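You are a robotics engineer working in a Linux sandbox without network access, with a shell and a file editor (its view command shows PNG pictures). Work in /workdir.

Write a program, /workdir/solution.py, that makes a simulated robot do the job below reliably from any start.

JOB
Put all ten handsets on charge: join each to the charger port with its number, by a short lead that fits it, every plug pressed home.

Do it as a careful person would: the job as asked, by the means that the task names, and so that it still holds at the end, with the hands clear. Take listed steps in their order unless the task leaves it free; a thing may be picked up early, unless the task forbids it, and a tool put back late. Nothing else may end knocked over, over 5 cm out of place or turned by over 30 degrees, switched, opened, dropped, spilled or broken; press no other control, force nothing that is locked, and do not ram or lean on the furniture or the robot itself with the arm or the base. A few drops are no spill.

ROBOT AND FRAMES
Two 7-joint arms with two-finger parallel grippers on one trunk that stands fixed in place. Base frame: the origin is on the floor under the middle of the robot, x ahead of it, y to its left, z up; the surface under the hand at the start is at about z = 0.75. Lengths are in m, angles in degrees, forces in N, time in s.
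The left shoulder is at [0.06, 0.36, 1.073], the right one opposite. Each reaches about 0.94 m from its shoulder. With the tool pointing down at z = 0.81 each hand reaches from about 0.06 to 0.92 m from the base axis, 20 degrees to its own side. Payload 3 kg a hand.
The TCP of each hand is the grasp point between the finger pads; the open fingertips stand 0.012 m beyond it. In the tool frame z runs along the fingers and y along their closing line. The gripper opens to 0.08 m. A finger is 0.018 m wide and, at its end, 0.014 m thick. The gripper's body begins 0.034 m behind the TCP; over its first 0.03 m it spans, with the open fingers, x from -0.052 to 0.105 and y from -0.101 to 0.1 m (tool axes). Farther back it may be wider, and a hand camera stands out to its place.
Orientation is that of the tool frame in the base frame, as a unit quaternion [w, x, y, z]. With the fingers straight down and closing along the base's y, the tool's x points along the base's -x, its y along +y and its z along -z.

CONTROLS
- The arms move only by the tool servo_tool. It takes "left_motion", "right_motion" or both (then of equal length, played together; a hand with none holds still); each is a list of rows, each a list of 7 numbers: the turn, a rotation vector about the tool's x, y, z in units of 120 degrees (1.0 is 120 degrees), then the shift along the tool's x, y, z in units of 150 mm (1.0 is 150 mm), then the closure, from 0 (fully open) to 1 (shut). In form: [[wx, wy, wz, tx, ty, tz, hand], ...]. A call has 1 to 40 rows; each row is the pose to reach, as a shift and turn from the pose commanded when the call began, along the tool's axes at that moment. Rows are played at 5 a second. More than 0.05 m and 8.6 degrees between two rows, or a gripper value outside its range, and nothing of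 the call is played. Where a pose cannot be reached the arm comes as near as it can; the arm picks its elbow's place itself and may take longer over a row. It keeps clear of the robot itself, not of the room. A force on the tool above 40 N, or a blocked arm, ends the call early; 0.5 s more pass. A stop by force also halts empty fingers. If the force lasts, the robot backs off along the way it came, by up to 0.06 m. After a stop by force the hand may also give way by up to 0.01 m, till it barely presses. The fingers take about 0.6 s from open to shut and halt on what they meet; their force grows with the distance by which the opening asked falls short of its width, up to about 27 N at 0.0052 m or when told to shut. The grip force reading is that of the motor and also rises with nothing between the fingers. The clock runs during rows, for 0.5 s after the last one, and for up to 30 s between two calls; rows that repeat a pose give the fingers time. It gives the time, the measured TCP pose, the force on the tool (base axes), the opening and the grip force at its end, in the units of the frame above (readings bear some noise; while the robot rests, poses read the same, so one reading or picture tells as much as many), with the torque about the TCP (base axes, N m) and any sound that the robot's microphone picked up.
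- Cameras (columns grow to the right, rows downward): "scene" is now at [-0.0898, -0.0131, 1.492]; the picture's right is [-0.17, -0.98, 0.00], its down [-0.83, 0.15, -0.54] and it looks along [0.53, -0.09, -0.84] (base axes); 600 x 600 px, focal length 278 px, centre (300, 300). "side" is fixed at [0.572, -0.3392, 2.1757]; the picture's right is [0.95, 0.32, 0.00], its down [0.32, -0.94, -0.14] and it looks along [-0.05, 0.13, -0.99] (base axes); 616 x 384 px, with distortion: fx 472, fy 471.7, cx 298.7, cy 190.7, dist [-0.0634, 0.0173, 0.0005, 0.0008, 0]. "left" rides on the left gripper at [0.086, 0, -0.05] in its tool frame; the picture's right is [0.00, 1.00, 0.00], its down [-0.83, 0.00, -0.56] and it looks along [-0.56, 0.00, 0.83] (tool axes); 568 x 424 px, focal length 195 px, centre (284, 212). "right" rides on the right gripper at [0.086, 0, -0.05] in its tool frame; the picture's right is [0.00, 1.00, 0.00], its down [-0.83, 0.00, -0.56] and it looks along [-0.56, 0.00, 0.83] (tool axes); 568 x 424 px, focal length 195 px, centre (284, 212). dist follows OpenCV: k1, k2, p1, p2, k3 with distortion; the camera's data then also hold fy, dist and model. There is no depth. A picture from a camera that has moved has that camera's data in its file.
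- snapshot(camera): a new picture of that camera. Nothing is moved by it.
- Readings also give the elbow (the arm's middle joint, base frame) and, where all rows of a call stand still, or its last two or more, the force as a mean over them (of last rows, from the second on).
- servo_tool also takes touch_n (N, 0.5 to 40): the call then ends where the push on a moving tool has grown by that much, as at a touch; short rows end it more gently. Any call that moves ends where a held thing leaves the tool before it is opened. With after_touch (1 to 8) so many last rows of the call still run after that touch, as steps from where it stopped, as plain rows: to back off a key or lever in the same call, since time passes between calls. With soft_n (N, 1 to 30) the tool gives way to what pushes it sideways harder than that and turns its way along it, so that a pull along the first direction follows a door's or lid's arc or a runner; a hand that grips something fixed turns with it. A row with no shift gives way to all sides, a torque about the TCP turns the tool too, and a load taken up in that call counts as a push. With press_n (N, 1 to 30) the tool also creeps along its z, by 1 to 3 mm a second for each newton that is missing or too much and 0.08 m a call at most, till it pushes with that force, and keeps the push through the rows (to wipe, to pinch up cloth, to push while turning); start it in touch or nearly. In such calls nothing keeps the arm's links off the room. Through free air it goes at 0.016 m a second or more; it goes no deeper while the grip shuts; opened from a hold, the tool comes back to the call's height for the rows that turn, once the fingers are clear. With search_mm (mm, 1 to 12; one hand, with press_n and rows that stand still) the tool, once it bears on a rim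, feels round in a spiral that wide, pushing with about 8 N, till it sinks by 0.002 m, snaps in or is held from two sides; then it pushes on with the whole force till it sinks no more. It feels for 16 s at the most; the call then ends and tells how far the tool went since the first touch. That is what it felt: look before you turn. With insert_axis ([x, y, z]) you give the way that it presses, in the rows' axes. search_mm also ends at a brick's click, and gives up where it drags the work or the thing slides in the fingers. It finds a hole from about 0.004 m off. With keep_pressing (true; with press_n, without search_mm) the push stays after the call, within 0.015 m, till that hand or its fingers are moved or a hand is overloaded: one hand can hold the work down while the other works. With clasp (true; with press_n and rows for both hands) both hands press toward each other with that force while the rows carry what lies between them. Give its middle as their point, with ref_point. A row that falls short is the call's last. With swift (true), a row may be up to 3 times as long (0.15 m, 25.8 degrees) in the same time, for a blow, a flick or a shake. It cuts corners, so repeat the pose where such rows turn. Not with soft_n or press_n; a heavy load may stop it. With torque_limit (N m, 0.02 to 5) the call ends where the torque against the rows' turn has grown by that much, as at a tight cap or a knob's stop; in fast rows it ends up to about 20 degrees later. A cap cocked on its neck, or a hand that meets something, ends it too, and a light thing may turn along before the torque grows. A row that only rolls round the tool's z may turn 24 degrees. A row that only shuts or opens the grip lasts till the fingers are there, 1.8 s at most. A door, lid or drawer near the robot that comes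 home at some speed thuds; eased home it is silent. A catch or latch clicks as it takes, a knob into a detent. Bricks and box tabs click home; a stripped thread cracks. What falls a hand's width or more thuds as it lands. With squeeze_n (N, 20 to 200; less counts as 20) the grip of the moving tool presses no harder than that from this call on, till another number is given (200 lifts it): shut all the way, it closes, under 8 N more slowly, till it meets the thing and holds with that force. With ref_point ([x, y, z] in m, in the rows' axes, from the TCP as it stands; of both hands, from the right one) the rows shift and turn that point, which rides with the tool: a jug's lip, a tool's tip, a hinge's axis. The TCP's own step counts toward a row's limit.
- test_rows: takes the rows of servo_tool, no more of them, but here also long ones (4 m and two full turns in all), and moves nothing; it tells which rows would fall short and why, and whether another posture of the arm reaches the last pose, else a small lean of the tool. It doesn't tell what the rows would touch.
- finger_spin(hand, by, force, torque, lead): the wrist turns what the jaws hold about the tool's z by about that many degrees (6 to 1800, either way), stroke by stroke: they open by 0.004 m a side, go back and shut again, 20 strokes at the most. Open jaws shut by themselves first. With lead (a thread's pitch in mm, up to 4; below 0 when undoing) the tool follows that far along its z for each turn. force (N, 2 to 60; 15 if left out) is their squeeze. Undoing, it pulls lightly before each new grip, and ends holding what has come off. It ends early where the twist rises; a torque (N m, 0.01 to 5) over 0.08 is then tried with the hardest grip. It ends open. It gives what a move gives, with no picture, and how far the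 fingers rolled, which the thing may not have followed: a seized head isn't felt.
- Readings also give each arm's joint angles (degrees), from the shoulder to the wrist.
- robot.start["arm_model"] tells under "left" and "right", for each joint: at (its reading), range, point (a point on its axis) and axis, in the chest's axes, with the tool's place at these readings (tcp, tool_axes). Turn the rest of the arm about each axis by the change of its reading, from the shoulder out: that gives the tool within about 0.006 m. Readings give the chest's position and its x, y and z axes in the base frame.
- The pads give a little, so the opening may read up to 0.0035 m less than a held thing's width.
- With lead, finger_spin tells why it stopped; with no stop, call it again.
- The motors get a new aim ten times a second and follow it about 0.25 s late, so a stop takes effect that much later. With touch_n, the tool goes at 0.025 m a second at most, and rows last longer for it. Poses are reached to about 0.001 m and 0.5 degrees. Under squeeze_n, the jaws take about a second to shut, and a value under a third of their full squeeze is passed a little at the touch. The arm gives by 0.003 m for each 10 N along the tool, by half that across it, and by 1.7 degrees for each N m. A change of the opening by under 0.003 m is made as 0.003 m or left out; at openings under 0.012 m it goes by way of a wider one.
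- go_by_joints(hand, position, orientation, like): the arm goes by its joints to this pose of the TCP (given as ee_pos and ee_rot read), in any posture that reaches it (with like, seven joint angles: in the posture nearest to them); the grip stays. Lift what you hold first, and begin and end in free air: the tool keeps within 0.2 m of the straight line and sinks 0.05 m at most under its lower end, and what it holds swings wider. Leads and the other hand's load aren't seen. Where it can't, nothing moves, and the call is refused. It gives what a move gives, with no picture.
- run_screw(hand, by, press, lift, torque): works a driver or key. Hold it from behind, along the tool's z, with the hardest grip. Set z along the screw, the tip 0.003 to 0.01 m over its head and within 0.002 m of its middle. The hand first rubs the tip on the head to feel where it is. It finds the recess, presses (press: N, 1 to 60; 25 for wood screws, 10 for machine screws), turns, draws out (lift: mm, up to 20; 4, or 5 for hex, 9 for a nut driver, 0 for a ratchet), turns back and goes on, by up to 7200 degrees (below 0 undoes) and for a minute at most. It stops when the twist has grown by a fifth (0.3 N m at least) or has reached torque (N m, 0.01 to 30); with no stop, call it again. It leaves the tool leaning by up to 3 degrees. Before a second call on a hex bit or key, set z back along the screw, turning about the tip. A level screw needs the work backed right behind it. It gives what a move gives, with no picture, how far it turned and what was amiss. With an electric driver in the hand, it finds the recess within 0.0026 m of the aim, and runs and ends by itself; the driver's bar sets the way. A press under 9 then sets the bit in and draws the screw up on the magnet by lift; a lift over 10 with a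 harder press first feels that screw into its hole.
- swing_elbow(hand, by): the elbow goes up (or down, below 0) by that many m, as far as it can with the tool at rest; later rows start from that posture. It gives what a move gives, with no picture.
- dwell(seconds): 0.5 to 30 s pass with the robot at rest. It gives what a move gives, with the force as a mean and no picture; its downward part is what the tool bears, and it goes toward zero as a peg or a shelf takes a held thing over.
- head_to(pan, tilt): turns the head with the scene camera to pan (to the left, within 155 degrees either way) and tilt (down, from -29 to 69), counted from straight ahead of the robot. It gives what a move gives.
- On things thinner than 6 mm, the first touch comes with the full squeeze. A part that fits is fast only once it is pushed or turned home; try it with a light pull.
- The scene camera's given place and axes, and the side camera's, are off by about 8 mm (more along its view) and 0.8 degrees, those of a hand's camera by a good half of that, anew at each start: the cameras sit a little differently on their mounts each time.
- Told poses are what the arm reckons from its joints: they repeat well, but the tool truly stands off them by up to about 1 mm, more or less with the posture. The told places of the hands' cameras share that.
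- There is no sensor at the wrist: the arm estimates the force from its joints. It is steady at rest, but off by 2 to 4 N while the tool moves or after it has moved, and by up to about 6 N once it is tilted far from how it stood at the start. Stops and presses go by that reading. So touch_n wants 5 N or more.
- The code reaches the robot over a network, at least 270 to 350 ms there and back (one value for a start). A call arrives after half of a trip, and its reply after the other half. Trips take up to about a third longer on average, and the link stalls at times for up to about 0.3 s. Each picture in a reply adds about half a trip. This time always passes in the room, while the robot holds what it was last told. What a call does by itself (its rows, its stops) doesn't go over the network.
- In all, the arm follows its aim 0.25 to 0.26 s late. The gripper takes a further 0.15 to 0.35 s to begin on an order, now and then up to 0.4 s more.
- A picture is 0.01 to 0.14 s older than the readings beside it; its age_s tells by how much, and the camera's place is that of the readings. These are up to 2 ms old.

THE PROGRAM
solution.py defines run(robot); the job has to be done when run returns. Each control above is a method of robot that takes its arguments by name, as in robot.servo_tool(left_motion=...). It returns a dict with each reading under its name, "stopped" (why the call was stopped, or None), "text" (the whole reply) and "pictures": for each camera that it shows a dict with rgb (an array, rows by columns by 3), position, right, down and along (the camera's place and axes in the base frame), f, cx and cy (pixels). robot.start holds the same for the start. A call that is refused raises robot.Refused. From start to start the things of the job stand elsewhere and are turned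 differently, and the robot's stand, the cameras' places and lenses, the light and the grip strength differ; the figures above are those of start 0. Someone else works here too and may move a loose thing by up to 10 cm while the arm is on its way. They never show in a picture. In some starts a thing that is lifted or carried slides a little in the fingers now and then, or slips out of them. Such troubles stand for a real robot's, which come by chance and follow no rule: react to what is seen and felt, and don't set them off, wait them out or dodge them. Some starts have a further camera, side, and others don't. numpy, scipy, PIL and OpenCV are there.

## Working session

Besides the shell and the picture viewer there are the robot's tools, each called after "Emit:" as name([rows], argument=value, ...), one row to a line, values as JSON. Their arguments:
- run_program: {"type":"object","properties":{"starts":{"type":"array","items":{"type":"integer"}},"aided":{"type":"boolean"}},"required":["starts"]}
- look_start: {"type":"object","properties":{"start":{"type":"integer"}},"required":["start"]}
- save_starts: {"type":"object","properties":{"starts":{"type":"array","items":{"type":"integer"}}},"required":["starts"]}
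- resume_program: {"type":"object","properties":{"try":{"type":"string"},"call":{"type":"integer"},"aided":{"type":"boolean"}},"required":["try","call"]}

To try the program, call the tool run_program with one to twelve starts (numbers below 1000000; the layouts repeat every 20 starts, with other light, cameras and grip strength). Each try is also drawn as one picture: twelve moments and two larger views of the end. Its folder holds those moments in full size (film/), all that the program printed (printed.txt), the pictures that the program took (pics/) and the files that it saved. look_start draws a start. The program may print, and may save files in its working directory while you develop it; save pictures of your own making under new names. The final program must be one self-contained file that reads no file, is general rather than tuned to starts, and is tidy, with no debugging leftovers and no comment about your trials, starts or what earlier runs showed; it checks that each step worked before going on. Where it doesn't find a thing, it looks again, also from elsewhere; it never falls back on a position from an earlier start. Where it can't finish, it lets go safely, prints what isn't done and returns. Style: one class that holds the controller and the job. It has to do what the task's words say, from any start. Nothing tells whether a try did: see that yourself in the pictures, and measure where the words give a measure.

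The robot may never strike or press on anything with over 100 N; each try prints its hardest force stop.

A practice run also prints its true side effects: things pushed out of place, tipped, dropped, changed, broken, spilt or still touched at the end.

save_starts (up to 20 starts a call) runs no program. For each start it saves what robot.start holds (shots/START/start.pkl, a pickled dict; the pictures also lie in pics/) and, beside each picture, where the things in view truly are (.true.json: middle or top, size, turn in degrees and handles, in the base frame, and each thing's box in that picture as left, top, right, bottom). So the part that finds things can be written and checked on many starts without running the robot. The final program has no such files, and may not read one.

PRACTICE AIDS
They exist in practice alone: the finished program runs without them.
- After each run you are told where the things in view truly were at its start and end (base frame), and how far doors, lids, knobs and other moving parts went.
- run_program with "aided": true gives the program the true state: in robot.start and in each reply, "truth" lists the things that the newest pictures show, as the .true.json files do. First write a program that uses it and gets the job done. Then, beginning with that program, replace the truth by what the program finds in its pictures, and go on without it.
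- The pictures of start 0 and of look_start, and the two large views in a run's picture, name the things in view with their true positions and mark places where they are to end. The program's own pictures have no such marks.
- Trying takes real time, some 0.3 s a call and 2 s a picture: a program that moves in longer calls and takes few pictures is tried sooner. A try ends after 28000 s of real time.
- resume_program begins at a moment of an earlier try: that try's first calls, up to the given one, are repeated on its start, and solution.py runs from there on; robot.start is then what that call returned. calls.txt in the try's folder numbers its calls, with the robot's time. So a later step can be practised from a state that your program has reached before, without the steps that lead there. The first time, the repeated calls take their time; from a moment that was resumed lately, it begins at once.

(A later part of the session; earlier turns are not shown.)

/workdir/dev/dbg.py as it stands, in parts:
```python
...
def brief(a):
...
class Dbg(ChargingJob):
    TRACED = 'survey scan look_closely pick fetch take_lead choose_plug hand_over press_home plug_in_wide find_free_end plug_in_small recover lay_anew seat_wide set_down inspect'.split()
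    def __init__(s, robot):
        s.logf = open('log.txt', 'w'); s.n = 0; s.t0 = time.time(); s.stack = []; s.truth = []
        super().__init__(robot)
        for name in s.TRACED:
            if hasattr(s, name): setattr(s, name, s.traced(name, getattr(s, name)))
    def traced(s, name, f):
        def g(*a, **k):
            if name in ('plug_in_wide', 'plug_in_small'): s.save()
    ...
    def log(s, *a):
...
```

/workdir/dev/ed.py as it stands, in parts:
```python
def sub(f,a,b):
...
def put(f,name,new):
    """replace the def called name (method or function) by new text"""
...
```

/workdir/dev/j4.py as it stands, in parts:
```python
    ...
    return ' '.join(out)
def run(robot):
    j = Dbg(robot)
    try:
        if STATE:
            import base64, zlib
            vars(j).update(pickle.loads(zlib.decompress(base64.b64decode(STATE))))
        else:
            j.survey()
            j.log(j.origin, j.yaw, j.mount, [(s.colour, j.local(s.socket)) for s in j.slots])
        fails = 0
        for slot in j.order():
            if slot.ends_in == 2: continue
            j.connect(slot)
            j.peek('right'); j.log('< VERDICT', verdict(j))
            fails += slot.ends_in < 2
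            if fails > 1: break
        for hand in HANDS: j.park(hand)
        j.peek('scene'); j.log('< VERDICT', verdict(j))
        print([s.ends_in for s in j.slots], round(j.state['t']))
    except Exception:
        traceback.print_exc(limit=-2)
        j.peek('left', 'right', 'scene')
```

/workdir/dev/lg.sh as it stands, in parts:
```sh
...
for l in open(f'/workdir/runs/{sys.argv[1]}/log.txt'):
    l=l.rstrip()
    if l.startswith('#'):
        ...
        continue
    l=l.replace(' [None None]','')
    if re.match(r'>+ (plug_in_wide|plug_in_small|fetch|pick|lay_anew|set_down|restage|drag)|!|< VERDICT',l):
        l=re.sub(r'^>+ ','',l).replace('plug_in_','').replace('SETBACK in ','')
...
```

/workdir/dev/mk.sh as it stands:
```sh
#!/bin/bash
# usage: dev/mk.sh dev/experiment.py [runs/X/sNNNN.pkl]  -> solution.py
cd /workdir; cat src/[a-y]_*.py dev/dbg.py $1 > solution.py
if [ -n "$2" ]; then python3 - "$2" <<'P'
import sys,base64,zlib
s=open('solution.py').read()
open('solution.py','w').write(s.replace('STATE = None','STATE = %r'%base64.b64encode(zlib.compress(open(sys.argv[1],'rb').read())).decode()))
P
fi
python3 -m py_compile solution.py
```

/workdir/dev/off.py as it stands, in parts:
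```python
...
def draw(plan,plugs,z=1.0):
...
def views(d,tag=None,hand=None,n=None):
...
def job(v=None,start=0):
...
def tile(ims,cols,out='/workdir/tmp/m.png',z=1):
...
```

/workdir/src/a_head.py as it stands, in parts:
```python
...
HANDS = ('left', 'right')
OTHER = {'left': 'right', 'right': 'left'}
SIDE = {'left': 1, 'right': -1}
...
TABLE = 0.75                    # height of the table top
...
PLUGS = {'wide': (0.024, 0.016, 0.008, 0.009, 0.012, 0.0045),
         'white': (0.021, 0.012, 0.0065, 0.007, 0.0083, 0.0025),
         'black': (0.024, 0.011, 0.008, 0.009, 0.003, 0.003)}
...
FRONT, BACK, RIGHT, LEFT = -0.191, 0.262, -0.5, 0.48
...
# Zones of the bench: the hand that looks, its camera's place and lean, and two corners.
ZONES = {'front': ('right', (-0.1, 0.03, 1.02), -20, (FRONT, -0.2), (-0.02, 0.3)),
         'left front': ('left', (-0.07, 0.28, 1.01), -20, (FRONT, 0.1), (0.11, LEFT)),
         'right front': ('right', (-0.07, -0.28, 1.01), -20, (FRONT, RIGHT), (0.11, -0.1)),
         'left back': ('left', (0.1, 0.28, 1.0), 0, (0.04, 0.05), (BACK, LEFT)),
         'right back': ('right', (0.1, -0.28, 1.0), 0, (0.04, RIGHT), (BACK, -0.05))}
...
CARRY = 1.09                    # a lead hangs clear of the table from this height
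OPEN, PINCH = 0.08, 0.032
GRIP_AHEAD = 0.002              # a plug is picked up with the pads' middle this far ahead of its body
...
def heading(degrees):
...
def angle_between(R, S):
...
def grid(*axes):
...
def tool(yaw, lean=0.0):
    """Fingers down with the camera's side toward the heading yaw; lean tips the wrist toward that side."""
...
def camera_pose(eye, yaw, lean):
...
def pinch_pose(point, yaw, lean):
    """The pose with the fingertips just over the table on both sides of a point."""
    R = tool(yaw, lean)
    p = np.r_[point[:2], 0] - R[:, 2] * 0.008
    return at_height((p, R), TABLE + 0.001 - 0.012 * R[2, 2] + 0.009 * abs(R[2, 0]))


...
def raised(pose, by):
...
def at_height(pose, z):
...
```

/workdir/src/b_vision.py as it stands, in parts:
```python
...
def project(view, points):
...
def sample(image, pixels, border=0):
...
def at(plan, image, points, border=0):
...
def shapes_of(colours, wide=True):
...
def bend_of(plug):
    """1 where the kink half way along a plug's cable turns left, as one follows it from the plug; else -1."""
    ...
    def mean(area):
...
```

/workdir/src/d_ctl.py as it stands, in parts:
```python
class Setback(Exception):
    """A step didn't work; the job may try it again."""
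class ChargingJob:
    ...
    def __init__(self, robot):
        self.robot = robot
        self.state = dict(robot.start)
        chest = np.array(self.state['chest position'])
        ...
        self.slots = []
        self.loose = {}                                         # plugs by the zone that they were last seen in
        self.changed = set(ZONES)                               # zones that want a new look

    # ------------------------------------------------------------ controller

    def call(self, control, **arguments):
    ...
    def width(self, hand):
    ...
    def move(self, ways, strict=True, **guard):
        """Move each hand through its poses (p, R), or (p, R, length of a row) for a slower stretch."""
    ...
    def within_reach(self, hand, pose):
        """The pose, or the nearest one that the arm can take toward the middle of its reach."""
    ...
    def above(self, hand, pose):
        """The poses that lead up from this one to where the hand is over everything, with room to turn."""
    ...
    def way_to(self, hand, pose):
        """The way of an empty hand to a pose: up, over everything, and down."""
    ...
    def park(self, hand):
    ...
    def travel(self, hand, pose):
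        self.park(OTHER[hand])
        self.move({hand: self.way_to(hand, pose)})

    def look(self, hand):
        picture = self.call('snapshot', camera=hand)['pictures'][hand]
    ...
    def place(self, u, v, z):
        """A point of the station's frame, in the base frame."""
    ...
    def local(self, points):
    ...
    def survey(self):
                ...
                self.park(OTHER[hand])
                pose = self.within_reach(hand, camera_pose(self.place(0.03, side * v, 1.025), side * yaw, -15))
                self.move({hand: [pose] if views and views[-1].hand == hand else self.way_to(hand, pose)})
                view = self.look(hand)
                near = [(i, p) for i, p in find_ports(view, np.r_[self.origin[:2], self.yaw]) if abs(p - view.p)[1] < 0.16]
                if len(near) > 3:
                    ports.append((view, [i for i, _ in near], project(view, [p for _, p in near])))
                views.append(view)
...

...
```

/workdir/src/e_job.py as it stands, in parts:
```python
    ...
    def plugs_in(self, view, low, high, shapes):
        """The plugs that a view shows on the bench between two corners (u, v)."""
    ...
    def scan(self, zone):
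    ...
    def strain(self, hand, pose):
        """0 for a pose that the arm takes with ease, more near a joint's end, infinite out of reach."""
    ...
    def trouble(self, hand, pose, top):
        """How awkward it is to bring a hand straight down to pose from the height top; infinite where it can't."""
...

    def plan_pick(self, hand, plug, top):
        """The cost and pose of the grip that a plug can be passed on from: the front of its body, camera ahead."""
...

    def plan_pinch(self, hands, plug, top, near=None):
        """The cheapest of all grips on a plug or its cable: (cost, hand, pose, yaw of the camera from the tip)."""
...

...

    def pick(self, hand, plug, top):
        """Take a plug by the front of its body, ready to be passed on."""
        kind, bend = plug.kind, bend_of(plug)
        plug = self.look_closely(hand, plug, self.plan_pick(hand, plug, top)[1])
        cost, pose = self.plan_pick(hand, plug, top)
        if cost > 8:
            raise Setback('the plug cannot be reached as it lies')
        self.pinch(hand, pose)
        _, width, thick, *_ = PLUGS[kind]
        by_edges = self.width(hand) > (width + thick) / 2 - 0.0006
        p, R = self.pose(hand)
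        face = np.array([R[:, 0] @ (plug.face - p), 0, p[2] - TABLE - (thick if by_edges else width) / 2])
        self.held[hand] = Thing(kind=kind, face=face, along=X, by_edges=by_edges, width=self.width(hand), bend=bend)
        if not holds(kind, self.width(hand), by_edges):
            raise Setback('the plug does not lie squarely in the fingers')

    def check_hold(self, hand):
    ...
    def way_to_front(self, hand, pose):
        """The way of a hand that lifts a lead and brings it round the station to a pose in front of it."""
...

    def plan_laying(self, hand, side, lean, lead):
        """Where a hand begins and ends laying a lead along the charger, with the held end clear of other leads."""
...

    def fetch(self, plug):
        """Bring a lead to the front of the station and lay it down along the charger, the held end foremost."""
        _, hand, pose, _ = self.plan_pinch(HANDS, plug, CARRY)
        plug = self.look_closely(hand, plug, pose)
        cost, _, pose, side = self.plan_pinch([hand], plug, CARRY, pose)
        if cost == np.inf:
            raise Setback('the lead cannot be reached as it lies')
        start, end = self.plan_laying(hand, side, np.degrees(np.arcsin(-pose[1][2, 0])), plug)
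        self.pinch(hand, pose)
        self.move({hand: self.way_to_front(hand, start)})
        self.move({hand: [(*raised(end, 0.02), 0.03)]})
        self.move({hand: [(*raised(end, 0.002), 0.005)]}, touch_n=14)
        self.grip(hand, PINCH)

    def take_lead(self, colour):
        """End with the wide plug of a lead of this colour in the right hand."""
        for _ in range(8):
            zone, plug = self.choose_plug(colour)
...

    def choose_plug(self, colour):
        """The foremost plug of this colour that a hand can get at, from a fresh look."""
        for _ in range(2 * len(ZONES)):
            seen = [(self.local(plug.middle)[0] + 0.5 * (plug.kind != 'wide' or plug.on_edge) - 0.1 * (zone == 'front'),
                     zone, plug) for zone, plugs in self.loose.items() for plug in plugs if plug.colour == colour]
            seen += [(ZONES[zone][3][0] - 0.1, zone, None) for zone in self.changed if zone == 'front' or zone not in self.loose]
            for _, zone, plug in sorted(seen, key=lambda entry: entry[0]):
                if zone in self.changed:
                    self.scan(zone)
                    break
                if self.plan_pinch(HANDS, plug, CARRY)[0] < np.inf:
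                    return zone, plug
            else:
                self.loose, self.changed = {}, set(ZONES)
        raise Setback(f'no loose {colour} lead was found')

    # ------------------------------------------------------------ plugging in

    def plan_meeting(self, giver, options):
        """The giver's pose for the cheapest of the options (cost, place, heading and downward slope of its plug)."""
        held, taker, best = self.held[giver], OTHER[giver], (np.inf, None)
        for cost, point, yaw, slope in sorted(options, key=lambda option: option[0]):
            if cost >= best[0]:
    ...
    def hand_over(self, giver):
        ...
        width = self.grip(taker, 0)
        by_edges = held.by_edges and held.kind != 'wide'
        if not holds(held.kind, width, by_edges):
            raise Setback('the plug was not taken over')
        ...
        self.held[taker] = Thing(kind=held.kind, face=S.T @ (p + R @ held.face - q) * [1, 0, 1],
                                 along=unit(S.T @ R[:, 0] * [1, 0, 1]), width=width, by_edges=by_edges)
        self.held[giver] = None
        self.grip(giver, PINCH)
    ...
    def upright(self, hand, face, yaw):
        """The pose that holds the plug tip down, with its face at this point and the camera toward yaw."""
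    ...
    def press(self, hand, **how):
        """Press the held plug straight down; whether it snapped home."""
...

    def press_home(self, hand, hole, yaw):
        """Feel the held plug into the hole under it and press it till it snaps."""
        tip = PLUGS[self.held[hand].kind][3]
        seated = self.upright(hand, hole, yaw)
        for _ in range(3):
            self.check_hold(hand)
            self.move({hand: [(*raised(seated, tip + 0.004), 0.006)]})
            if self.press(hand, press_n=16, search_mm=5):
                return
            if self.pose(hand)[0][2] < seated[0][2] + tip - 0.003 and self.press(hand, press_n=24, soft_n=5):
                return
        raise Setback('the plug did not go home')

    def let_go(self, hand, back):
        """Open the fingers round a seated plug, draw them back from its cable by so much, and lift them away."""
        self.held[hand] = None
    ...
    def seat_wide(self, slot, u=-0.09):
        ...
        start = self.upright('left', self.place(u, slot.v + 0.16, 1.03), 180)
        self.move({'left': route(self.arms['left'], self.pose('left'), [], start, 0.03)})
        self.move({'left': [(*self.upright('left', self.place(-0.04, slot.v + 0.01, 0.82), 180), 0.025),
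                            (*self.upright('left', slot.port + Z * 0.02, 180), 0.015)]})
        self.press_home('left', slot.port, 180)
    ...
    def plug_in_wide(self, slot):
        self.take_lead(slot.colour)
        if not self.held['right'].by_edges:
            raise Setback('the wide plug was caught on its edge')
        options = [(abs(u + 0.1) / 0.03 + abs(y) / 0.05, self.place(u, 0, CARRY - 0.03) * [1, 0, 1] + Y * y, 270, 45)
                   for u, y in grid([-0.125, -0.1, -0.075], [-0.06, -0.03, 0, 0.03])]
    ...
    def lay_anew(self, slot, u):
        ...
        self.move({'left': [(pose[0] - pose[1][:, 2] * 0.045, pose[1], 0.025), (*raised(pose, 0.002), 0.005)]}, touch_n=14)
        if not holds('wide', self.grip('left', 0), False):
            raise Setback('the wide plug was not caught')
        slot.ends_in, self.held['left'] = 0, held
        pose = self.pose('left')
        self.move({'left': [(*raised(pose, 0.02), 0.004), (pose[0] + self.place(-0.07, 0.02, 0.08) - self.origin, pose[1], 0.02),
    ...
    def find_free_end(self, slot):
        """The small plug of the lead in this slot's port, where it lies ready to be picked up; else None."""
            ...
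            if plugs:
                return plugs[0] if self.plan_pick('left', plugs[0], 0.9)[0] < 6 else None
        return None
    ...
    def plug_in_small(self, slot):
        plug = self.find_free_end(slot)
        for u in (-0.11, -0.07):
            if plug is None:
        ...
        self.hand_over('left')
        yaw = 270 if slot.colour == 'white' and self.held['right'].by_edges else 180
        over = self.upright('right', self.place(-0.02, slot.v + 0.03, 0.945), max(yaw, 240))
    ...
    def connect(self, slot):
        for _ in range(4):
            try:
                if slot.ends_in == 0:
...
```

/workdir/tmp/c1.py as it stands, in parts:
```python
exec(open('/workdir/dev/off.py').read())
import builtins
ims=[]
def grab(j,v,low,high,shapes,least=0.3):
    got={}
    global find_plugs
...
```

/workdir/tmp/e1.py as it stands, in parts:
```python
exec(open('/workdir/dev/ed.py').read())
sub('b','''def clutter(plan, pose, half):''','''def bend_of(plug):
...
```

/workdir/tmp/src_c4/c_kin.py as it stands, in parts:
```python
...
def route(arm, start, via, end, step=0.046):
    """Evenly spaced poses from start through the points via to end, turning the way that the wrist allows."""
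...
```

```bash
cd /workdir; cat > tmp/e2.py <<'P'
exec(open('/workdir/dev/ed.py').read())
put('a','holds','''
def holds(kind, opening):
    """Whether fingers at this opening can be holding the body of a plug of this kind."""
    _, width, thick, *_ = PLUGS[kind]
    return thick - 0.0016 < opening < np.hypot(width, thick) + 0.0004


def by_edges(kind, opening):
    """Whether fingers at this opening hold a plug by its narrow edges rather than by its flats."""
    _, width, thick, *_ = PLUGS[kind]
    return opening > (width + thick) / 2 - 0.0006


def pinch_at(point, yaw, half, side=0, skew=0, lean=0):
    """A grip on something of this half width that lies along yaw on the bench; side 180 has the camera behind."""
    opening = 2 * (half + 0.008 * np.tan(np.radians(abs(skew)))) + 0.009
    return Thing(pose=pinch_pose(point, yaw + side + skew, lean), opening=opening, side=side, lean=lean)
''')
sub('a',"('right', (-0.1, 0.03, 1.02), -20, (FRONT, -0.2), (-0.02, 0.3))","('right', (-0.1, 0.1, 1.02), -20, (FRONT, -0.15), (-0.02, 0.36))")
sub('a','TABLE + 0.001 - 0.012','TABLE + 0.0012 - 0.012')
put('b','clutter','''
def clutter(plan, grip):
    """How much lies under the open fingers at a grip."""
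    p, R = grip.pose
    across = grip.opening / 2 + np.arange(0.001, 0.018, 0.001)
    points = p + grid(np.arange(-0.011, 0.0115, 0.001), np.r_[-across[::-1], across], [0.008]) @ R.T
    marks = at(plan, plan.marks, points)[:, 2].reshape(23, -1)
    return 14 * max(0, cv2.blur(marks, (4, 4)).max() - 0.4) + 25 * np.clip(marks - 0.3, 0, 1).mean()
''')
sub('d','''        self.changed = set(ZONES)                               # zones that want a new look
''','''        self.changed = set(ZONES)                               # zones that want a new look
        self.tried = []                                         # (plug's place, pose) of grips that came to nothing
''')
put('d','travel','''
    def raise_elbow(self, hand):
        """Long turns of the wrist let the elbow sag aside, and an upright upper arm would then swing right round."""
        _, pitch, roll, *_ = self.state[hand + '_joint angles']
        if pitch < 12 and abs(roll) > 25:
            self.call('swing_elbow', hand=hand, by=0.2)

    def travel(self, hand, pose):
        """Bring an empty hand to a pose: up, over everything, and down."""
        self.park(OTHER[hand])
        rise, descent = self.above(hand, self.pose(hand)), self.above(hand, pose)[::-1]
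        self.move({hand: rise[1:] + route(self.arms[hand], rise[-1], [], descent[0])})
        self.raise_elbow(hand)
        if descent[1:]:
            self.move({hand: descent[1:]})
''')
put('d','way_to','')
sub('d','''                self.park(OTHER[hand])
                pose = self.within_reach(hand, camera_pose(self.place(0.03, side * v, 1.025), side * yaw, -15))
                self.move({hand: [pose] if views and views[-1].hand == hand else self.way_to(hand, pose)})
''','''                pose = self.within_reach(hand, camera_pose(self.place(0.03, side * v, 1.025), side * yaw, -15))
                if views and views[-1].hand == hand:
                    self.move({hand: [pose]})
                else:
                    self.travel(hand, pose)
''')
put('e','look_closely','''
    def look_closely(self, hand, plug, grip):
        """Bring the hand over a grip and find its plug anew from there, if that shows from there."""
        self.tried.append((plug.middle, None))
        self.opening[hand] = PINCH
        self.travel(hand, raised(grip.pose, 0.075))
        view, spot = self.look(hand), self.local(plug.middle)[:2]
        plugs = self.plugs_in(view, spot - 0.1, spot + 0.1, shapes_of([plug.colour]))
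        plugs = [p for p in plugs if np.linalg.norm(p.middle - plug.middle) < 0.015]
        ends = plug.middle + np.outer([-0.03, 0.025], heading(plug.yaw))
        if not plugs and sample(view.clear, project(view, ends)).all():
            raise Setback('the plug is not where it was seen')
        return plugs[0] if plugs else plug
''')
put('e','plan_pick','''
    def misgiving(self, plug, grip):
        """The cost of what lies under the fingers, and of having tried this grip before."""
        p, R = grip.pose
        return clutter(plug.plan, grip) + 3 * sum(np.linalg.norm(p - pose[0]) < 0.008 and angle_between(R, pose[1]) < 7
                                                  for _, pose in self.tried if pose)

    def plan_pick(self, hand, plug, top):
        """The cost of the grip that a plug can be passed on from (the front of its body, camera ahead), and that grip."""
        options = []
        for skew in (0, -12, 12, -24, 24):
            grip = pinch_at(plug.face + heading(plug.yaw + skew) * GRIP_AHEAD, plug.yaw, PLUGS[plug.kind][1] / 2, skew=skew)
            options.append((abs(skew) / 12 + self.misgiving(plug, grip) + self.trouble(hand, grip.pose, top), grip))
        return min(options, key=lambda option: option[0])
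''')
put('e','plan_pinch','''
    def plan_pinch(self, hands, plug, near=None):
        """The cheapest of all grips on a plug or its cable: (cost, hand, grip)."""
        spots = [(0 if plug.kind == 'wide' else 3, plug.middle, plug.yaw, PLUGS[plug.kind][1] / 2)]
        spots += [(3 + 0.05 * i, np.r_[plug.cable[i, :2], 0], plug.cable[i, 2] + 180, 0.0035)
                  for i in range(3, len(plug.cable) - 2, 2)]
        options = []
        for cost, point, yaw, half in spots:
            for side, skew, lean in grid([0, 180], [0, -20, 20, -40, 40], [0, -15, 15, -28]):
                grip = pinch_at(point, yaw, half, side, skew, lean)
                change = 0 if near is None else angle_between(near.pose[1], grip.pose[1]) / 30
                options.append((cost + (skew / 25) ** 2 + abs(lean) / 25 + change, grip))
        best = np.inf, None, None
        for cost, grip in sorted(options, key=lambda option: option[0]):
            if cost >= best[0]:
                break
            cost += self.misgiving(plug, grip)
            for hand in hands:
                # Each wrist lays a lead down best with its camera toward its own side.
                total = cost + 0.3 * (SIDE[hand] * self.local(grip.pose[0])[1] < 0) + ((hand == 'left') != (grip.side > 0))
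                if total < best[0]:
                    best = min(best, (total + self.trouble(hand, grip.pose, CARRY), hand, grip), key=lambda option: option[0])
        return best
''')
put('e','pinch','''
    def pinch(self, hand, plug, grip):
        """Lower the hand to a grip on the bench, and shut it."""
        pose = grip.pose
        self.tried[-1] = plug.middle, pose
        self.opening[hand] = grip.opening
        self.move({hand: route(self.arms[hand], self.pose(hand), [], raised(pose, 0.075)) + [(*raised(pose, 0.02), 0.025)]})
        self.move({hand: [(*raised(pose, 0.003), 0.004), (*pose, 0.002)]}, touch_n=14)
        if np.linalg.norm(self.pose(hand)[0] - pose[0]) > 0.004:
            raise Setback('the fingers did not get down to the bench')
        if self.grip(hand, 0) < 0.0004:
            raise Setback('the fingers shut on nothing')
''')
put('e','pick','''
    def pick(self, hand, plug, top):
        """Take a plug by the front of its body, ready to be passed on."""
        kind, bend = plug.kind, bend_of(plug)
        plug = self.look_closely(hand, plug, self.plan_pick(hand, plug, top)[1])
        cost, grip = self.plan_pick(hand, plug, top)
        if cost > 9:
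            raise Setback('the plug cannot be reached as it lies')
        self.pinch(hand, plug, grip)
        (p, R), width = self.pose(hand), self.width(hand)
        height = PLUGS[kind][2 if by_edges(kind, width) else 1]
        face = np.array([R[:, 0] @ (plug.face - p), 0, p[2] - TABLE - height / 2])
        self.held[hand] = Thing(kind=kind, face=face, along=X, width=width, bend=bend)
        if not holds(kind, width) or kind == 'wide' and width < PLUGS[kind][1] - 0.002:
            raise Setback('the plug does not lie squarely in the fingers')
''')
put('e','plan_laying','''
    def plan_laying(self, hand, lead, grip):
        """Where a hand begins and ends laying a lead along the charger, with the held end clear of other leads."""
        others = [p for plugs in self.loose.values() for p in plugs if np.linalg.norm(p.middle - lead.middle) > 0.015]
        lying = np.vstack([[[9, 9]]] + [np.vstack([p.face[:2], p.middle[:2], p.cable[:, :2]]) for p in others])
        options = []
        for y, yaw, lean in grid(np.arange(-0.12, 0.13, 0.04), [265, 245, 290], sorted({0, grip.lean})):
            point = self.place(-0.13, 0, 0) * X + Y * y
            cost = abs(yaw - 265) / 50 + max(0, 0.07 - np.linalg.norm(lying - point[:2], axis=1).min()) / 0.01
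            options.append((cost + y + abs(lean - grip.lean) / 30, point, self.yaw + yaw, lean))
        best = np.inf, None, None
        for cost, point, yaw, lean in sorted(options, key=lambda option: option[0]):
            if cost >= best[0]:
                break
            end = raised(pinch_pose(point, yaw + grip.side, lean), 0.002 + 0.02 * abs(np.radians(lean - grip.lean)))
            top = self.place(-0.1, self.local(point)[1] + 0.2, CARRY - 0.03)
            start = min(((top, tool(yaw + grip.side + turn, lean)) for turn in (0, -25, 25)), key=lambda pose: self.strain(hand, pose))
            cost += self.trouble('right', pinch_pose(point + heading(yaw) * 0.02, yaw, 0), CARRY)
            best = min(best, (cost + self.trouble(hand, end, 0.9) + self.strain(hand, start), start, end), key=lambda option: option[0])
        if best[1] is None:
            raise Setback('there is no place to lay the lead')
        return best[1:]
''')
put('e','fetch','''
    def fetch(self, plug):
        """Bring a lead to the front of the station and lay it down along the charger, the held end foremost."""
        _, hand, grip = self.plan_pinch(HANDS, plug)
        plug = self.look_closely(hand, plug, grip)
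        cost, _, grip = self.plan_pinch([hand], plug, grip)
        if cost == np.inf:
            raise Setback('the lead cannot be reached as it lies')
        self.tried[-1] = plug.middle, grip.pose
        start, end = self.plan_laying(hand, plug, grip)
        self.pinch(hand, plug, grip)
        self.move({hand: self.way_to_front(hand, start)})
        self.raise_elbow(hand)
        self.move({hand: route(self.arms[hand], start, [], raised(end, 0.02), 0.03)})
        self.move({hand: [(*end, 0.005)]}, touch_n=14)
        self.grip(hand, grip.opening)
''')
put('e','choose_plug','''
    def choose_plug(self, colour):
        """The foremost plug of this colour that a hand can get at, from a fresh look."""
        def rank(plug):
            u, v, _ = self.local(plug.middle)
            misses = sum(np.linalg.norm(plug.middle - middle) < 0.015 for middle, _ in self.tried)
            return u - 0.15 * (u < -0.03 and v > -0.15) + 0.5 * (plug.kind != 'wide' or plug.on_edge) + 0.25 * max(0, misses - 1)

        for _ in range(2 * len(ZONES)):
            seen = [(rank(plug), zone, plug) for zone, plugs in self.loose.items() for plug in plugs if plug.colour == colour]
            seen += [(ZONES[zone][3][0] - 0.15 * (zone != 'right front'), zone, None)
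                     for zone in self.changed if zone == 'front' or zone not in self.loose]
            for _, zone, plug in sorted(seen, key=lambda entry: entry[0]):
                if zone in self.changed:
                    self.scan(zone)
                    break
                if self.plan_pinch(HANDS, plug)[0] < 15:
                    return zone, plug
            else:
                self.loose, self.changed = {}, set(ZONES)
        raise Setback(f'no loose {colour} lead was found')
''')
sub('e','''        by_edges = held.by_edges and held.kind != 'wide'
        if not holds(held.kind, width, by_edges):''','''        if not holds(held.kind, width) or held.kind == 'wide' and by_edges('wide', width):''')
sub('e',''', width=width, by_edges=by_edges)
        self.held[giver] = None''',''', width=width)
        self.held[giver], self.tried = None, []''')
sub('e','''        if not self.held['right'].by_edges:
            raise Setback('the wide plug was caught on its edge')
''','')
sub('e',"if not holds('wide', self.grip('left', 0), False):","if abs(self.grip('left', 0) - held.width) > 0.001:")
sub('e',"self.held['right'].by_edges else","by_edges('white', self.held['right'].width) else")
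sub('e','''        self.move({'left': route(self.arms['left'], self.pose('left'), [], start, 0.03)})
''','''        self.move({'left': route(self.arms['left'], self.pose('left'), [], start, 0.03)})
        self.raise_elbow('left')
''')
put('e','press_home','''
    def press_home(self, hand, hole, yaw):
        """Feel the held plug into the hole under it and press it till it snaps. It may sit twisted in the fingers."""
        tip = PLUGS[self.held[hand].kind][3]
        for twist in (0, 10, -10):
            self.check_hold(hand)
            seated = self.upright(hand, hole, yaw + twist)
            self.move({hand: [(*raised(seated, tip + 0.004), 0.006)]})
            if self.press(hand, press_n=16, search_mm=5):
                return
            if self.pose(hand)[0][2] < seated[0][2] + tip - 0.001 and self.press(hand, press_n=24, soft_n=5):
                return
            self.move({hand: [(*at_height(self.pose(hand), seated[0][2] + tip + 0.012), 0.005)]})
        raise Setback('the plug did not go home')
''')
sub('e','''        plug = self.find_free_end(slot)
        for u in (-0.11, -0.07):''','''        plug = self.find_free_end(slot)
        for u in (-0.115, -0.065):''')
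sub('e','''                return plugs[0] if self.plan_pick('left', plugs[0], 0.9)[0] < 6 else None''','''                misses = sum(np.linalg.norm(plugs[0].middle - middle) < 0.015 for middle, _ in self.tried)
                return plugs[0] if self.plan_pick('left', plugs[0], 0.9)[0] + 3 * misses < 6 else None''')
sub('e','''        slot.ends_in, self.held['left'] = 0, held
''','''        slot.ends_in, self.held['left'], self.tried = 0, held, []
''')
sub('e','for _ in range(4):\n            try:','for _ in range(6):\n            try:')
P
python3 tmp/e2.py; cat > tmp/v2.py <<'P'
exec(open('/workdir/dev/off.py').read())
ims=[]
def outline(plan,im,g,z):
    p,R=g.pose
    for s in (-1,1):
        o=np.array([[-0.009,s*g.opening/2,0.008],[0.009,s*g.opening/2,0.008],[0.009,s*(g.opening/2+0.014),0.008],[-0.009,s*(g.opening/2+0.014),0.008]])
        q=(((p+o@R.T)[:,:2]-plan.low)/plan.step+0.5)[:,::-1]*z-0.5
        cv2.polylines(im,[np.round(q*8).astype(np.int32)],True,(255,0,255),1,cv2.LINE_AA,3)
for r,s,n,pt,col,mode in [('018_start0',0,328,(0.3832,0.066),'black','left'),('018_start2',2,150,(0.5099,-0.412),'black',0),('018_start3',3,432,(0.601,0.021),'black',0),('018_start3',3,414,(0.601,0.021),'black',0),('018_start2',2,278,(0.652,0.077),'black',0),('018_start7',7,28,(0.299,-0.411),'black',0),('018_start3',3,28,(0.317,-0.358),'black',0),('018_start0',0,118,(0.395,-0.134),'white','left')]:
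    v=views(r,n=n)[0]; j=job(v,s); c=j.local(np.r_[pt,0])[:2]
    P=j.plugs_in(v,c-0.1,c+0.1,shapes_of([col])); p=min(P,key=lambda p:np.linalg.norm(p.middle[:2]-pt))
    t=time.time()
    if mode: cost,g=j.plan_pick(mode,p,0.9); h=mode
    else: cost,h,g=j.plan_pinch(HANDS,p)
    t1=time.time()
    try: L=brief(j.plan_laying(h,p,g)) if not mode else ''
    except Setback as e: L=e
    print(r,n,brief(p),round(cost,1),h,g.side,g.lean,round(g.opening,3),round(clutter(p.plan,g),1),'%.1f %.1f s'%(t1-t,time.time()-t1),L)
    im=draw(p.plan,[p],2); outline(p.plan,im,g,2); ims.append(im)
tile(ims,4)
P
python3 tmp/v2.py
```

```text
018_start0 328 <b black 0.82 (0.3827,0.0766) 91 c7> 11.5 left 0 0 0.02 11.1 0.0 0.0 s 
018_start2 150 <b wide 0.87 (0.5081,-0.4028) 86 c16> 3.7 right 0 -15 0.025 3.1 0.1 0.8 s [[[0.3811 0.16   1.06  ] R(yaw -94 z [ 0.  0. -1.])] [[ 0.3512 -0.04    0.7704] R(yaw -94 z [ 0.  0. -1.])]]
018_start3 432 <b wide 0.86 (0.6039,0.0115) 291 c18> 15.2 left 180 15 0.022 9.8 0.7 0.9 s [[[0.3327 0.1999 1.06  ] R(yaw 109 z [ 0. -0. -1.])] [[0.3021 0.     0.7704] R(yaw 84 z [-0. -0. -1.])]]
018_start3 414 <b wide 0.89 (0.6060,0.0098) 289 c18> 6.3 right 0 -28 0.022 0.1 0.5 0.3 s [[[0.3329 0.2799 1.06  ] R(yaw -70 z [ 0.16 -0.44 -0.88])] [[0.3024 0.0837 0.768 ] R(yaw -95 z [-0.04 -0.47 -0.88])]]
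018_start2 278 <b wide 0.87 (0.6556,0.0651) 283 c18> 4.8 left 180 0 0.022 0.0 0.5 0.4 s [[[0.3811 0.16   1.06  ] R(yaw 85 z [-0. -0. -1.])] [[ 0.3512 -0.04    0.7652] R(yaw 85 z [-0. -0. -1.])]]
018_start7 28 <b wide 0.84 (0.3045,-0.4025) 59 c19> 1.9 left 0 15 0.025 0.0 0.5 0.9 s [[[0.3317 0.16   1.06  ] R(yaw -45 z [-0.  0. -1.])] [[ 0.3017 -0.04    0.7704] R(yaw -70 z [-0.  0. -1.])]]
018_start3 28 <b wide 0.88 (0.3123,-0.3491) 118 c17> 0.6 left 180 0 0.025 0.0 0.1 0.5 s [[[0.3327 0.1999 1.06  ] R(yaw 109 z [ 0. -0. -1.])] [[0.3021 0.     0.7652] R(yaw 84 z [-0. -0. -1.])]]
018_start0 118 <w white 0.80 (0.3948,-0.1268) 87 c6> 0.6 left 0 0 0.021 0.0 0.0 0.0 s 
```

View /workdir/tmp/m.png

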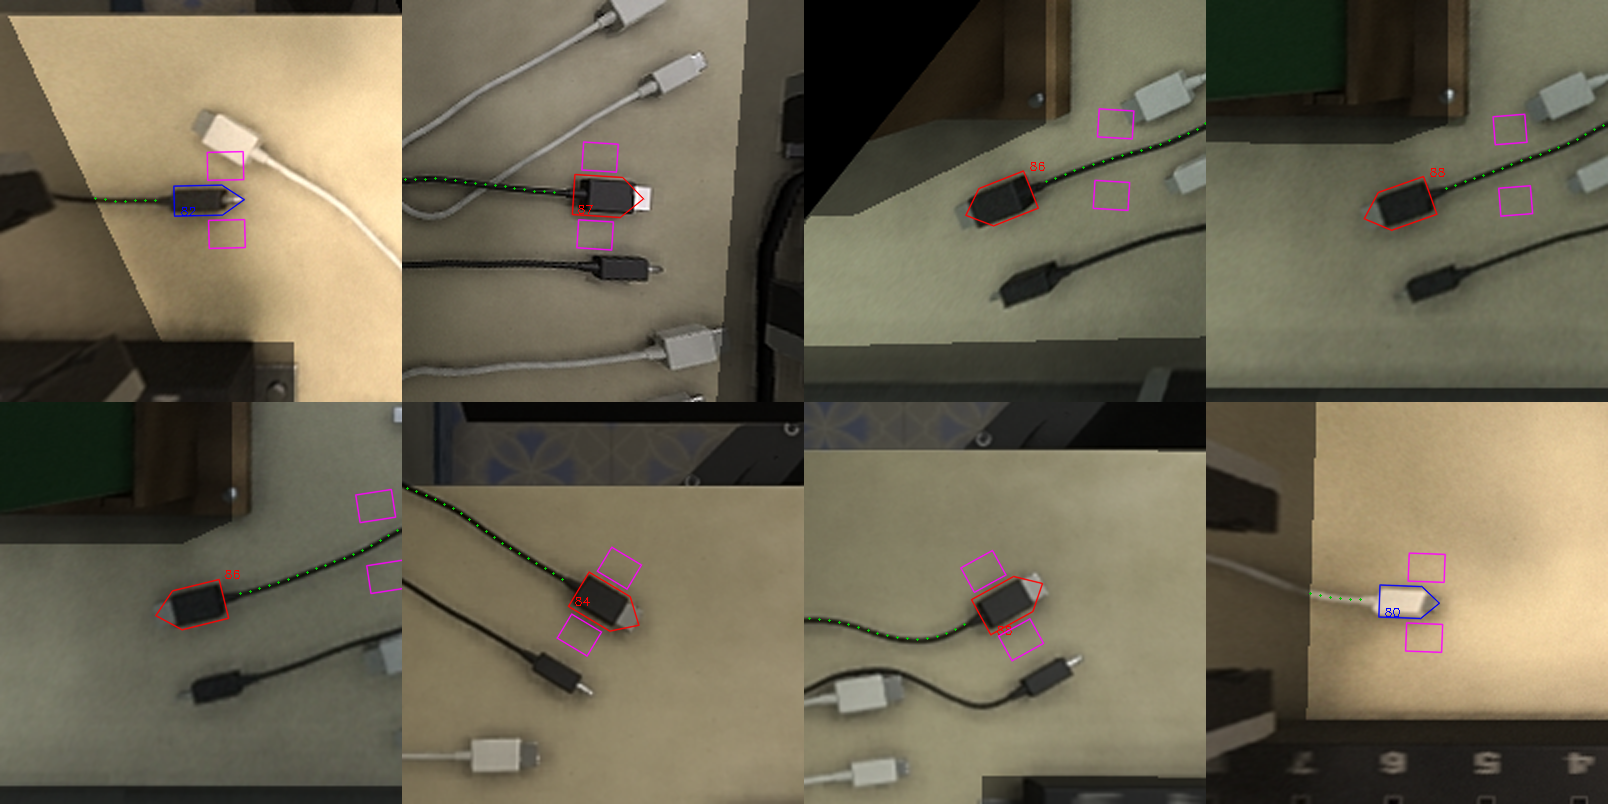

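```bash
cd /workdir; python3 - <<'P'
s=open('/workdir/dev/j4.py').read()
s=s.replace("""        print([s.ends_in""","""        j.log('END')
        print([s.ends_in""").replace("j = Dbg(robot)\n","j = Dbg(robot)\n    globals()['print'] = quiet\n").replace("def run(robot):","""import builtins
def quiet(*a, **k):
    if not (a and str(a[0]).startswith('handset')): builtins.print(*a, **k)
def run(robot):""")
open('/workdir/dev/j4.py','w').write(s)
P
dev/mk.sh dev/j4.py
```

```text
(no output)
```

Emit:
run_program(starts=[1,3,5,12], aided=true)

```text
start 1: the program ran to its end; ended at 2348 s after 1011 calls; force stops 0; side effects: none; picture: runs/019_start1/film.png
truly, at the start (base frame, m): short white lead middle [0.577, 0.189, 0.753]; wide white plug middle [0.587, 0.1, 0.754], turned -139.0 degrees; narrow white plug middle [0.626, 0.114, 0.753], turned -115.0 degrees; short black lead middle [0.304, -0.416, 0.755]; wide black plug middle [0.291, -0.324, 0.754], turned 75.0 degrees; round-pin black plug middle [0.332, -0.335, 0.754], turned -113.0 degrees; short white lead middle [0.553, 0.194, 0.754]; wide white plug middle [0.492, 0.127, 0.754], turned -133.0 degrees; narrow white plug middle [0.527, 0.111, 0.754], turned -121.0 degrees; short white lead middle [0.256, 0.25, 0.752]; wide white plug middle [0.276, 0.163, 0.754], turned -64.0 degrees; narrow white plug middle [0.314, 0.182, 0.753], turned 148.0 degrees; short black lead middle [0.65, -0.512, 0.752]; wide black plug middle [0.629, -0.424, 0.754], turned 90.0 degrees; round-pin black plug middle [0.671, -0.424, 0.754], turned -105.0 degrees; short white lead middle [0.506, -0.582, 0.752]
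truly, at the end (base frame, m): short white lead middle [0.577, 0.189, 0.753]; wide white plug middle [0.587, 0.1, 0.754], turned -139.0 degrees; narrow white plug middle [0.626, 0.114, 0.753], turned -115.0 degrees; short black lead middle [0.447, -0.297, 0.886]; wide black plug middle [0.432, -0.286, 0.79], turned -89.0 degrees; short white lead middle [0.553, 0.194, 0.754]; wide white plug middle [0.492, 0.127, 0.754], turned -133.0 degrees; narrow white plug middle [0.527, 0.111, 0.754], turned -121.0 degrees; short white lead middle [0.454, -0.291, 0.888]; wide white plug middle [0.431, -0.324, 0.79], turned -91.0 degrees; narrow white plug middle [0.508, -0.324, 0.914], turned 89.0 degrees; short black lead middle [0.65, -0.512, 0.752]; wide black plug middle [0.629, -0.424, 0.754], turned 90.0 degrees; round-pin black plug middle [0.671, -0.424, 0.754], turned -105.0 degrees; short white lead middle [0.506, -0.582, 0.752]; wide white plug middle [0.48, -0.496, 0.754], turned 93.0 degrees
[0, 0, 0, 0, 0, 2, 2, 2, 2, 2] 2347

start 3: the program ran to its end; ended at 1765 s after 715 calls; force stops 0; side effects: pressed on wallx+ with the arm or base; picture: runs/019_start3/film.png
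truly, at the start (base frame, m): short white lead middle [0.542, 0.193, 0.753]; wide white plug middle [0.548, 0.101, 0.754], turned -37.0 degrees; narrow white plug middle [0.586, 0.119, 0.753], turned -50.0 degrees; short black lead middle [0.346, -0.429, 0.752]; wide black plug middle [0.317, -0.358, 0.754], turned 101.0 degrees; round-pin black plug middle [0.354, -0.337, 0.754], turned -108.0 degrees; short white lead middle [0.478, 0.259, 0.752]; wide white plug middle [0.475, 0.169, 0.754], turned -78.0 degrees; narrow white plug middle [0.516, 0.178, 0.753], turned 107.0 degrees; short white lead middle [0.386, 0.065, 0.752]; wide white plug middle [0.323, 0.002, 0.754], turned -122.0 degrees; narrow white plug middle [0.358, -0.02, 0.753], turned 62.0 degrees; short black lead middle [0.594, -0.455, 0.753]; wide black plug middle [0.608, -0.365, 0.754], turned 60.0 degrees; round-pin black plug middle [0.644, -0.386, 0.754], turned -174.0 degrees; short white lead middle [0.6, -0.557, 0.752]
truly, at the end (base frame, m): short white lead middle [0.247, 0.171, 0.705]; wide white plug middle [0.232, 0.181, 0.574], turned -111.0 degrees; narrow white plug middle [0.353, 0.147, 0.758], turned -94.0 degrees; short black lead middle [0.469, -0.307, 0.889]; wide black plug middle [0.432, -0.286, 0.789], turned 90.0 degrees; round-pin black plug middle [0.508, -0.285, 0.884], turned 179.0 degrees; short white lead middle [0.478, 0.259, 0.752]; wide white plug middle [0.475, 0.169, 0.754], turned -78.0 degrees; narrow white plug middle [0.516, 0.178, 0.753], turned 106.0 degrees; short white lead middle [0.45, -0.361, 0.896]; wide white plug middle [0.432, -0.324, 0.79], turned 91.0 degrees; narrow white plug middle [0.508, -0.324, 0.914], turned 91.0 degrees; short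 black lead middle [0.333, -0.034, 0.755]; wide black plug middle [0.326, -0.006, 0.758], turned -43.0 degrees; round-pin black plug middle [0.381, 0.031, 0.754], turned 3.0 degrees; short white lead middle [0.361, -0.177, 0.785]
[0, 0, 0, 0, 1, 1, 2, 2, 2, 2] 1764

start 5: the program ran to its end; ended at 1365 s after 597 calls; force stops 0; side effects: none; picture: runs/019_start5/film.png
truly, at the start (base frame, m): short white lead middle [0.637, 0.206, 0.752]; wide white plug middle [0.616, 0.119, 0.754], turned -101.0 degrees; narrow white plug middle [0.658, 0.119, 0.753], turned 92.0 degrees; short black lead middle [0.332, -0.512, 0.752]; wide black plug middle [0.277, -0.44, 0.754], turned 114.0 degrees; round-pin black plug middle [0.315, -0.423, 0.754], turned -105.0 degrees; short white lead middle [0.448, 0.19, 0.752]; wide white plug middle [0.46, 0.101, 0.754], turned -39.0 degrees; narrow white plug middle [0.499, 0.117, 0.753], turned 108.0 degrees; short white lead middle [0.348, 0.185, 0.753]; wide white plug middle [0.292, 0.113, 0.754], turned 24.0 degrees; narrow white plug middle [0.33, 0.1, 0.753], turned -11.0 degrees; short black lead middle [0.642, -0.401, 0.752]; wide black plug middle [0.626, -0.312, 0.754], turned 86.0 degrees; round-pin black plug middle [0.668, -0.314, 0.754], turned -108.0 degrees; short white lead middle [0.591, -0.528, 0.752]
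truly, at the end (base frame, m): short white lead middle [0.637, 0.206, 0.752]; wide white plug middle [0.616, 0.119, 0.754], turned -101.0 degrees; narrow white plug middle [0.658, 0.119, 0.753], turned 92.0 degrees; short black lead middle [0.465, -0.316, 0.882]; wide black plug middle [0.432, -0.286, 0.789], turned -89.0 degrees; round-pin black plug middle [0.508, -0.286, 0.884], turned 178.0 degrees; short white lead middle [0.448, 0.19, 0.752]; wide white plug middle [0.46, 0.101, 0.754], turned -72.0 degrees; narrow white plug middle [0.499, 0.117, 0.753], turned 109.0 degrees; short white lead middle [0.453, -0.291, 0.89]; wide white plug middle [0.432, -0.324, 0.79], turned -90.0 degrees; narrow white plug middle [0.508, -0.324, 0.914], turned 90.0 degrees; short black lead middle [0.642, -0.401, 0.752]; wide black plug middle [0.626, -0.312, 0.754], turned 86.0 degrees; round-pin black plug middle [0.668, -0.314, 0.754], turned -108.0 degrees; short white lead middle [0.591, -0.528, 0.752]
[0, 0, 0, 0, 0, 2, 2, 2, 2, 2] 1364

start 12: the program ran to its end; ended at 2494 s after 1054 calls; force stops 0; side effects: cs lead0 b on the floor; picture: runs/019_start12/film.png
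truly, at the start (base frame, m): short white lead middle [0.77, 0.212, 0.752]; wide white plug middle [0.72, 0.143, 0.754], turned -118.0 degrees; narrow white plug middle [0.755, 0.121, 0.753], turned 57.0 degrees; short black lead middle [0.4, -0.438, 0.752]; wide black plug middle [0.367, -0.354, 0.754], turned 98.0 degrees; round-pin black plug middle [0.409, -0.348, 0.754], turned -97.0 degrees; short white lead middle [0.623, 0.212, 0.753]; wide white plug middle [0.615, 0.122, 0.754], turned -140.0 degrees; narrow white plug middle [0.657, 0.13, 0.753], turned 140.0 degrees; short white lead middle [0.413, 0.122, 0.752]; wide white plug middle [0.389, 0.035, 0.754], turned -92.0 degrees; narrow white plug middle [0.431, 0.035, 0.753], turned 91.0 degrees; short black lead middle [0.759, -0.523, 0.752]; wide black plug middle [0.72, -0.442, 0.754], turned 102.0 degrees; round-pin black plug middle [0.761, -0.433, 0.754], turned -92.0 degrees; short white lead middle [0.61, -0.549, 0.754]
truly, at the end (base frame, m): short white lead middle [0.163, -0.158, 0.067]; wide white plug middle [0.113, -0.19, 0.05], turned -125.0 degrees; narrow white plug middle [0.259, -0.171, 0.009], turned -15.0 degrees; short black lead middle [0.573, -0.32, 0.874]; wide black plug middle [0.532, -0.286, 0.79], turned -90.0 degrees; short white lead middle [0.484, -0.146, 0.77]; wide white plug middle [0.489, -0.049, 0.754], turned 62.0 degrees; narrow white plug middle [0.489, -0.088, 0.758], turned 178.0 degrees; short white lead middle [0.551, -0.292, 0.89]; wide white plug middle [0.532, -0.324, 0.79], turned -90.0 degrees; narrow white plug middle [0.608, -0.324, 0.914], turned 89.0 degrees; short black lead middle [0.759, -0.523, 0.752]; wide black plug middle [0.72, -0.442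, 0.754], turned 102.0 degrees; round-pin black plug middle [0.761, -0.433, 0.754], turned -92.0 degrees; short white lead middle [0.549, -0.12, 0.899]; wide white plug middle [0.531, -0.096, 0.791], turned 89.0 degrees
[0, 0, 0, 2, 2, 2, 2, 2, 2, 2] 2492
```

```bash
cd /workdir; sed -i "s/|!|< VERDICT/|!/; s/(plug_in_wide|plug_in_small|/(plug_in_wide|/" dev/lg.sh; sed -i "s/l=l.replace(' \[None None\]','')/l=re.sub(r'(\\\\d\\\\.\\\\d\\\\d\\\\d)\\\\d',r'\\\\1',l.replace(' [None None]','').replace(' 1.090]','').replace(' 0.900]',''))/" dev/lg.sh; sed -i "s/re.findall(r' w (\[\\\\d.\]+)',l)\[0\]\[3:\]/re.findall(r' w ([\\\\d.]+)',l0)[0][3:]/; s/    l=l.rstrip()/    l=l0=l.rstrip()/" dev/lg.sh; dev/lg.sh 019_start1 90 | head -90
```

```text
26 wide [<slot 9>]
43 fetch [<b wide 0.80 (0.294,-0.315) 76 c45>]
63 pick [right <b wide 0.78 (0.296,-0.056) 250 c26> w154 w074 [z0.8002 snap]
89 pick [left <b black 0.87 (0.310,-0.153) 102 c26> w070 w070 [z0.901 snap]
111 wide [<slot 10>]
121 pick [right <w wide 0.85 (0.280,0.152) 296 c12> w154 w074 [z0.7996 snap]
149 pick [left <w white 0.88 (0.336,-0.161) 90 c44> w112 w112 [z0.9279 snap]
171 wide [<slot 7>]
187 fetch [<b black 0.70 (0.462,-0.387) 62 c45>]
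206 pick [right <b wide 0.73 (0.253,0.035) 108 c45>
213 !!! pick the plug does not lie squarely in the fingers
218 wide [<slot 7>]
225 fetch [<b wide edge 0.83 (0.255,0.031) 81 c45>]
   #236  p=[0.3017, 0.0003, 0.7711] w=0.0070 F=[-2.3, 0.3, 4.6] STOP  5 (right hand): the force on
236 !!! fetch stopped in row 5 (right hand): the force on the tool changed by as much as was a
241 wide [<slot 7>]
245 pick [right <b wide 0.78 (0.295,-0.012) 260 c45> w154 w074 [z0.7995 snap]
272 pick [left <b black edge 0.86 (0.327,-0.111) 103 c41> w070 w070 [z0.8993 snap]
295 wide [<slot 8>]
305 pick [right <w wide 0.87 (0.328,0.105) 275 c45> w154 w074 [z0.8009 snap]
333 lay_anew [<slot 8> -0.115]
   #338  p=[0.3487, -0.1694, 1.1132] w=0.0070 F=[-0.1, 1.7, 0.0]  heard: pop [z0.8071 NO] [z0.805 NO] [z0.8096 NO] [z0.8078 snap]
354 pick [left <w white 0.91 (0.317,-0.102) 101 c43> w109 w112 [z0.9291 NO] [z0.9242 snap]
377 wide [<slot 5>]
416 !!! choose_plug no loose black lead was found
421 wide [<slot 5>]
465 !!! choose_plug no loose black lead was found
470 wide [<slot 5>]
509 !!! choose_plug no loose black lead was found
514 wide [<slot 5>]
558 !!! choose_plug no loose black lead was found
563 wide [<slot 5>]
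602 !!! choose_plug no loose black lead was found
607 wide [<slot 5>]
651 !!! choose_plug no loose black lead was found
657 wide [<slot 6>]
664 fetch [<w wide 0.79 (0.284,-0.391) 57 c10>]
683 pick [right <w wide 0.81 (0.300,0.108) 254 c18> w154 w074 [z0.8029 snap]
709 pick [left <w white 0.89 (0.311,-0.031) 91 c44> w109 w112 [z0.9284 snap]
731 wide [<slot 2>]
769 !!! choose_plug no loose black lead was found
774 wide [<slot 2>]
818 !!! choose_plug no loose black lead was found
823 wide [<slot 2>]
862 !!! choose_plug no loose black lead was found
867 wide [<slot 2>]
911 !!! choose_plug no loose black lead was found
916 wide [<slot 2>]
955 !!! choose_plug no loose black lead was found
960 wide [<slot 2>]
1004 !!! choose_plug no loose black lead was found
```

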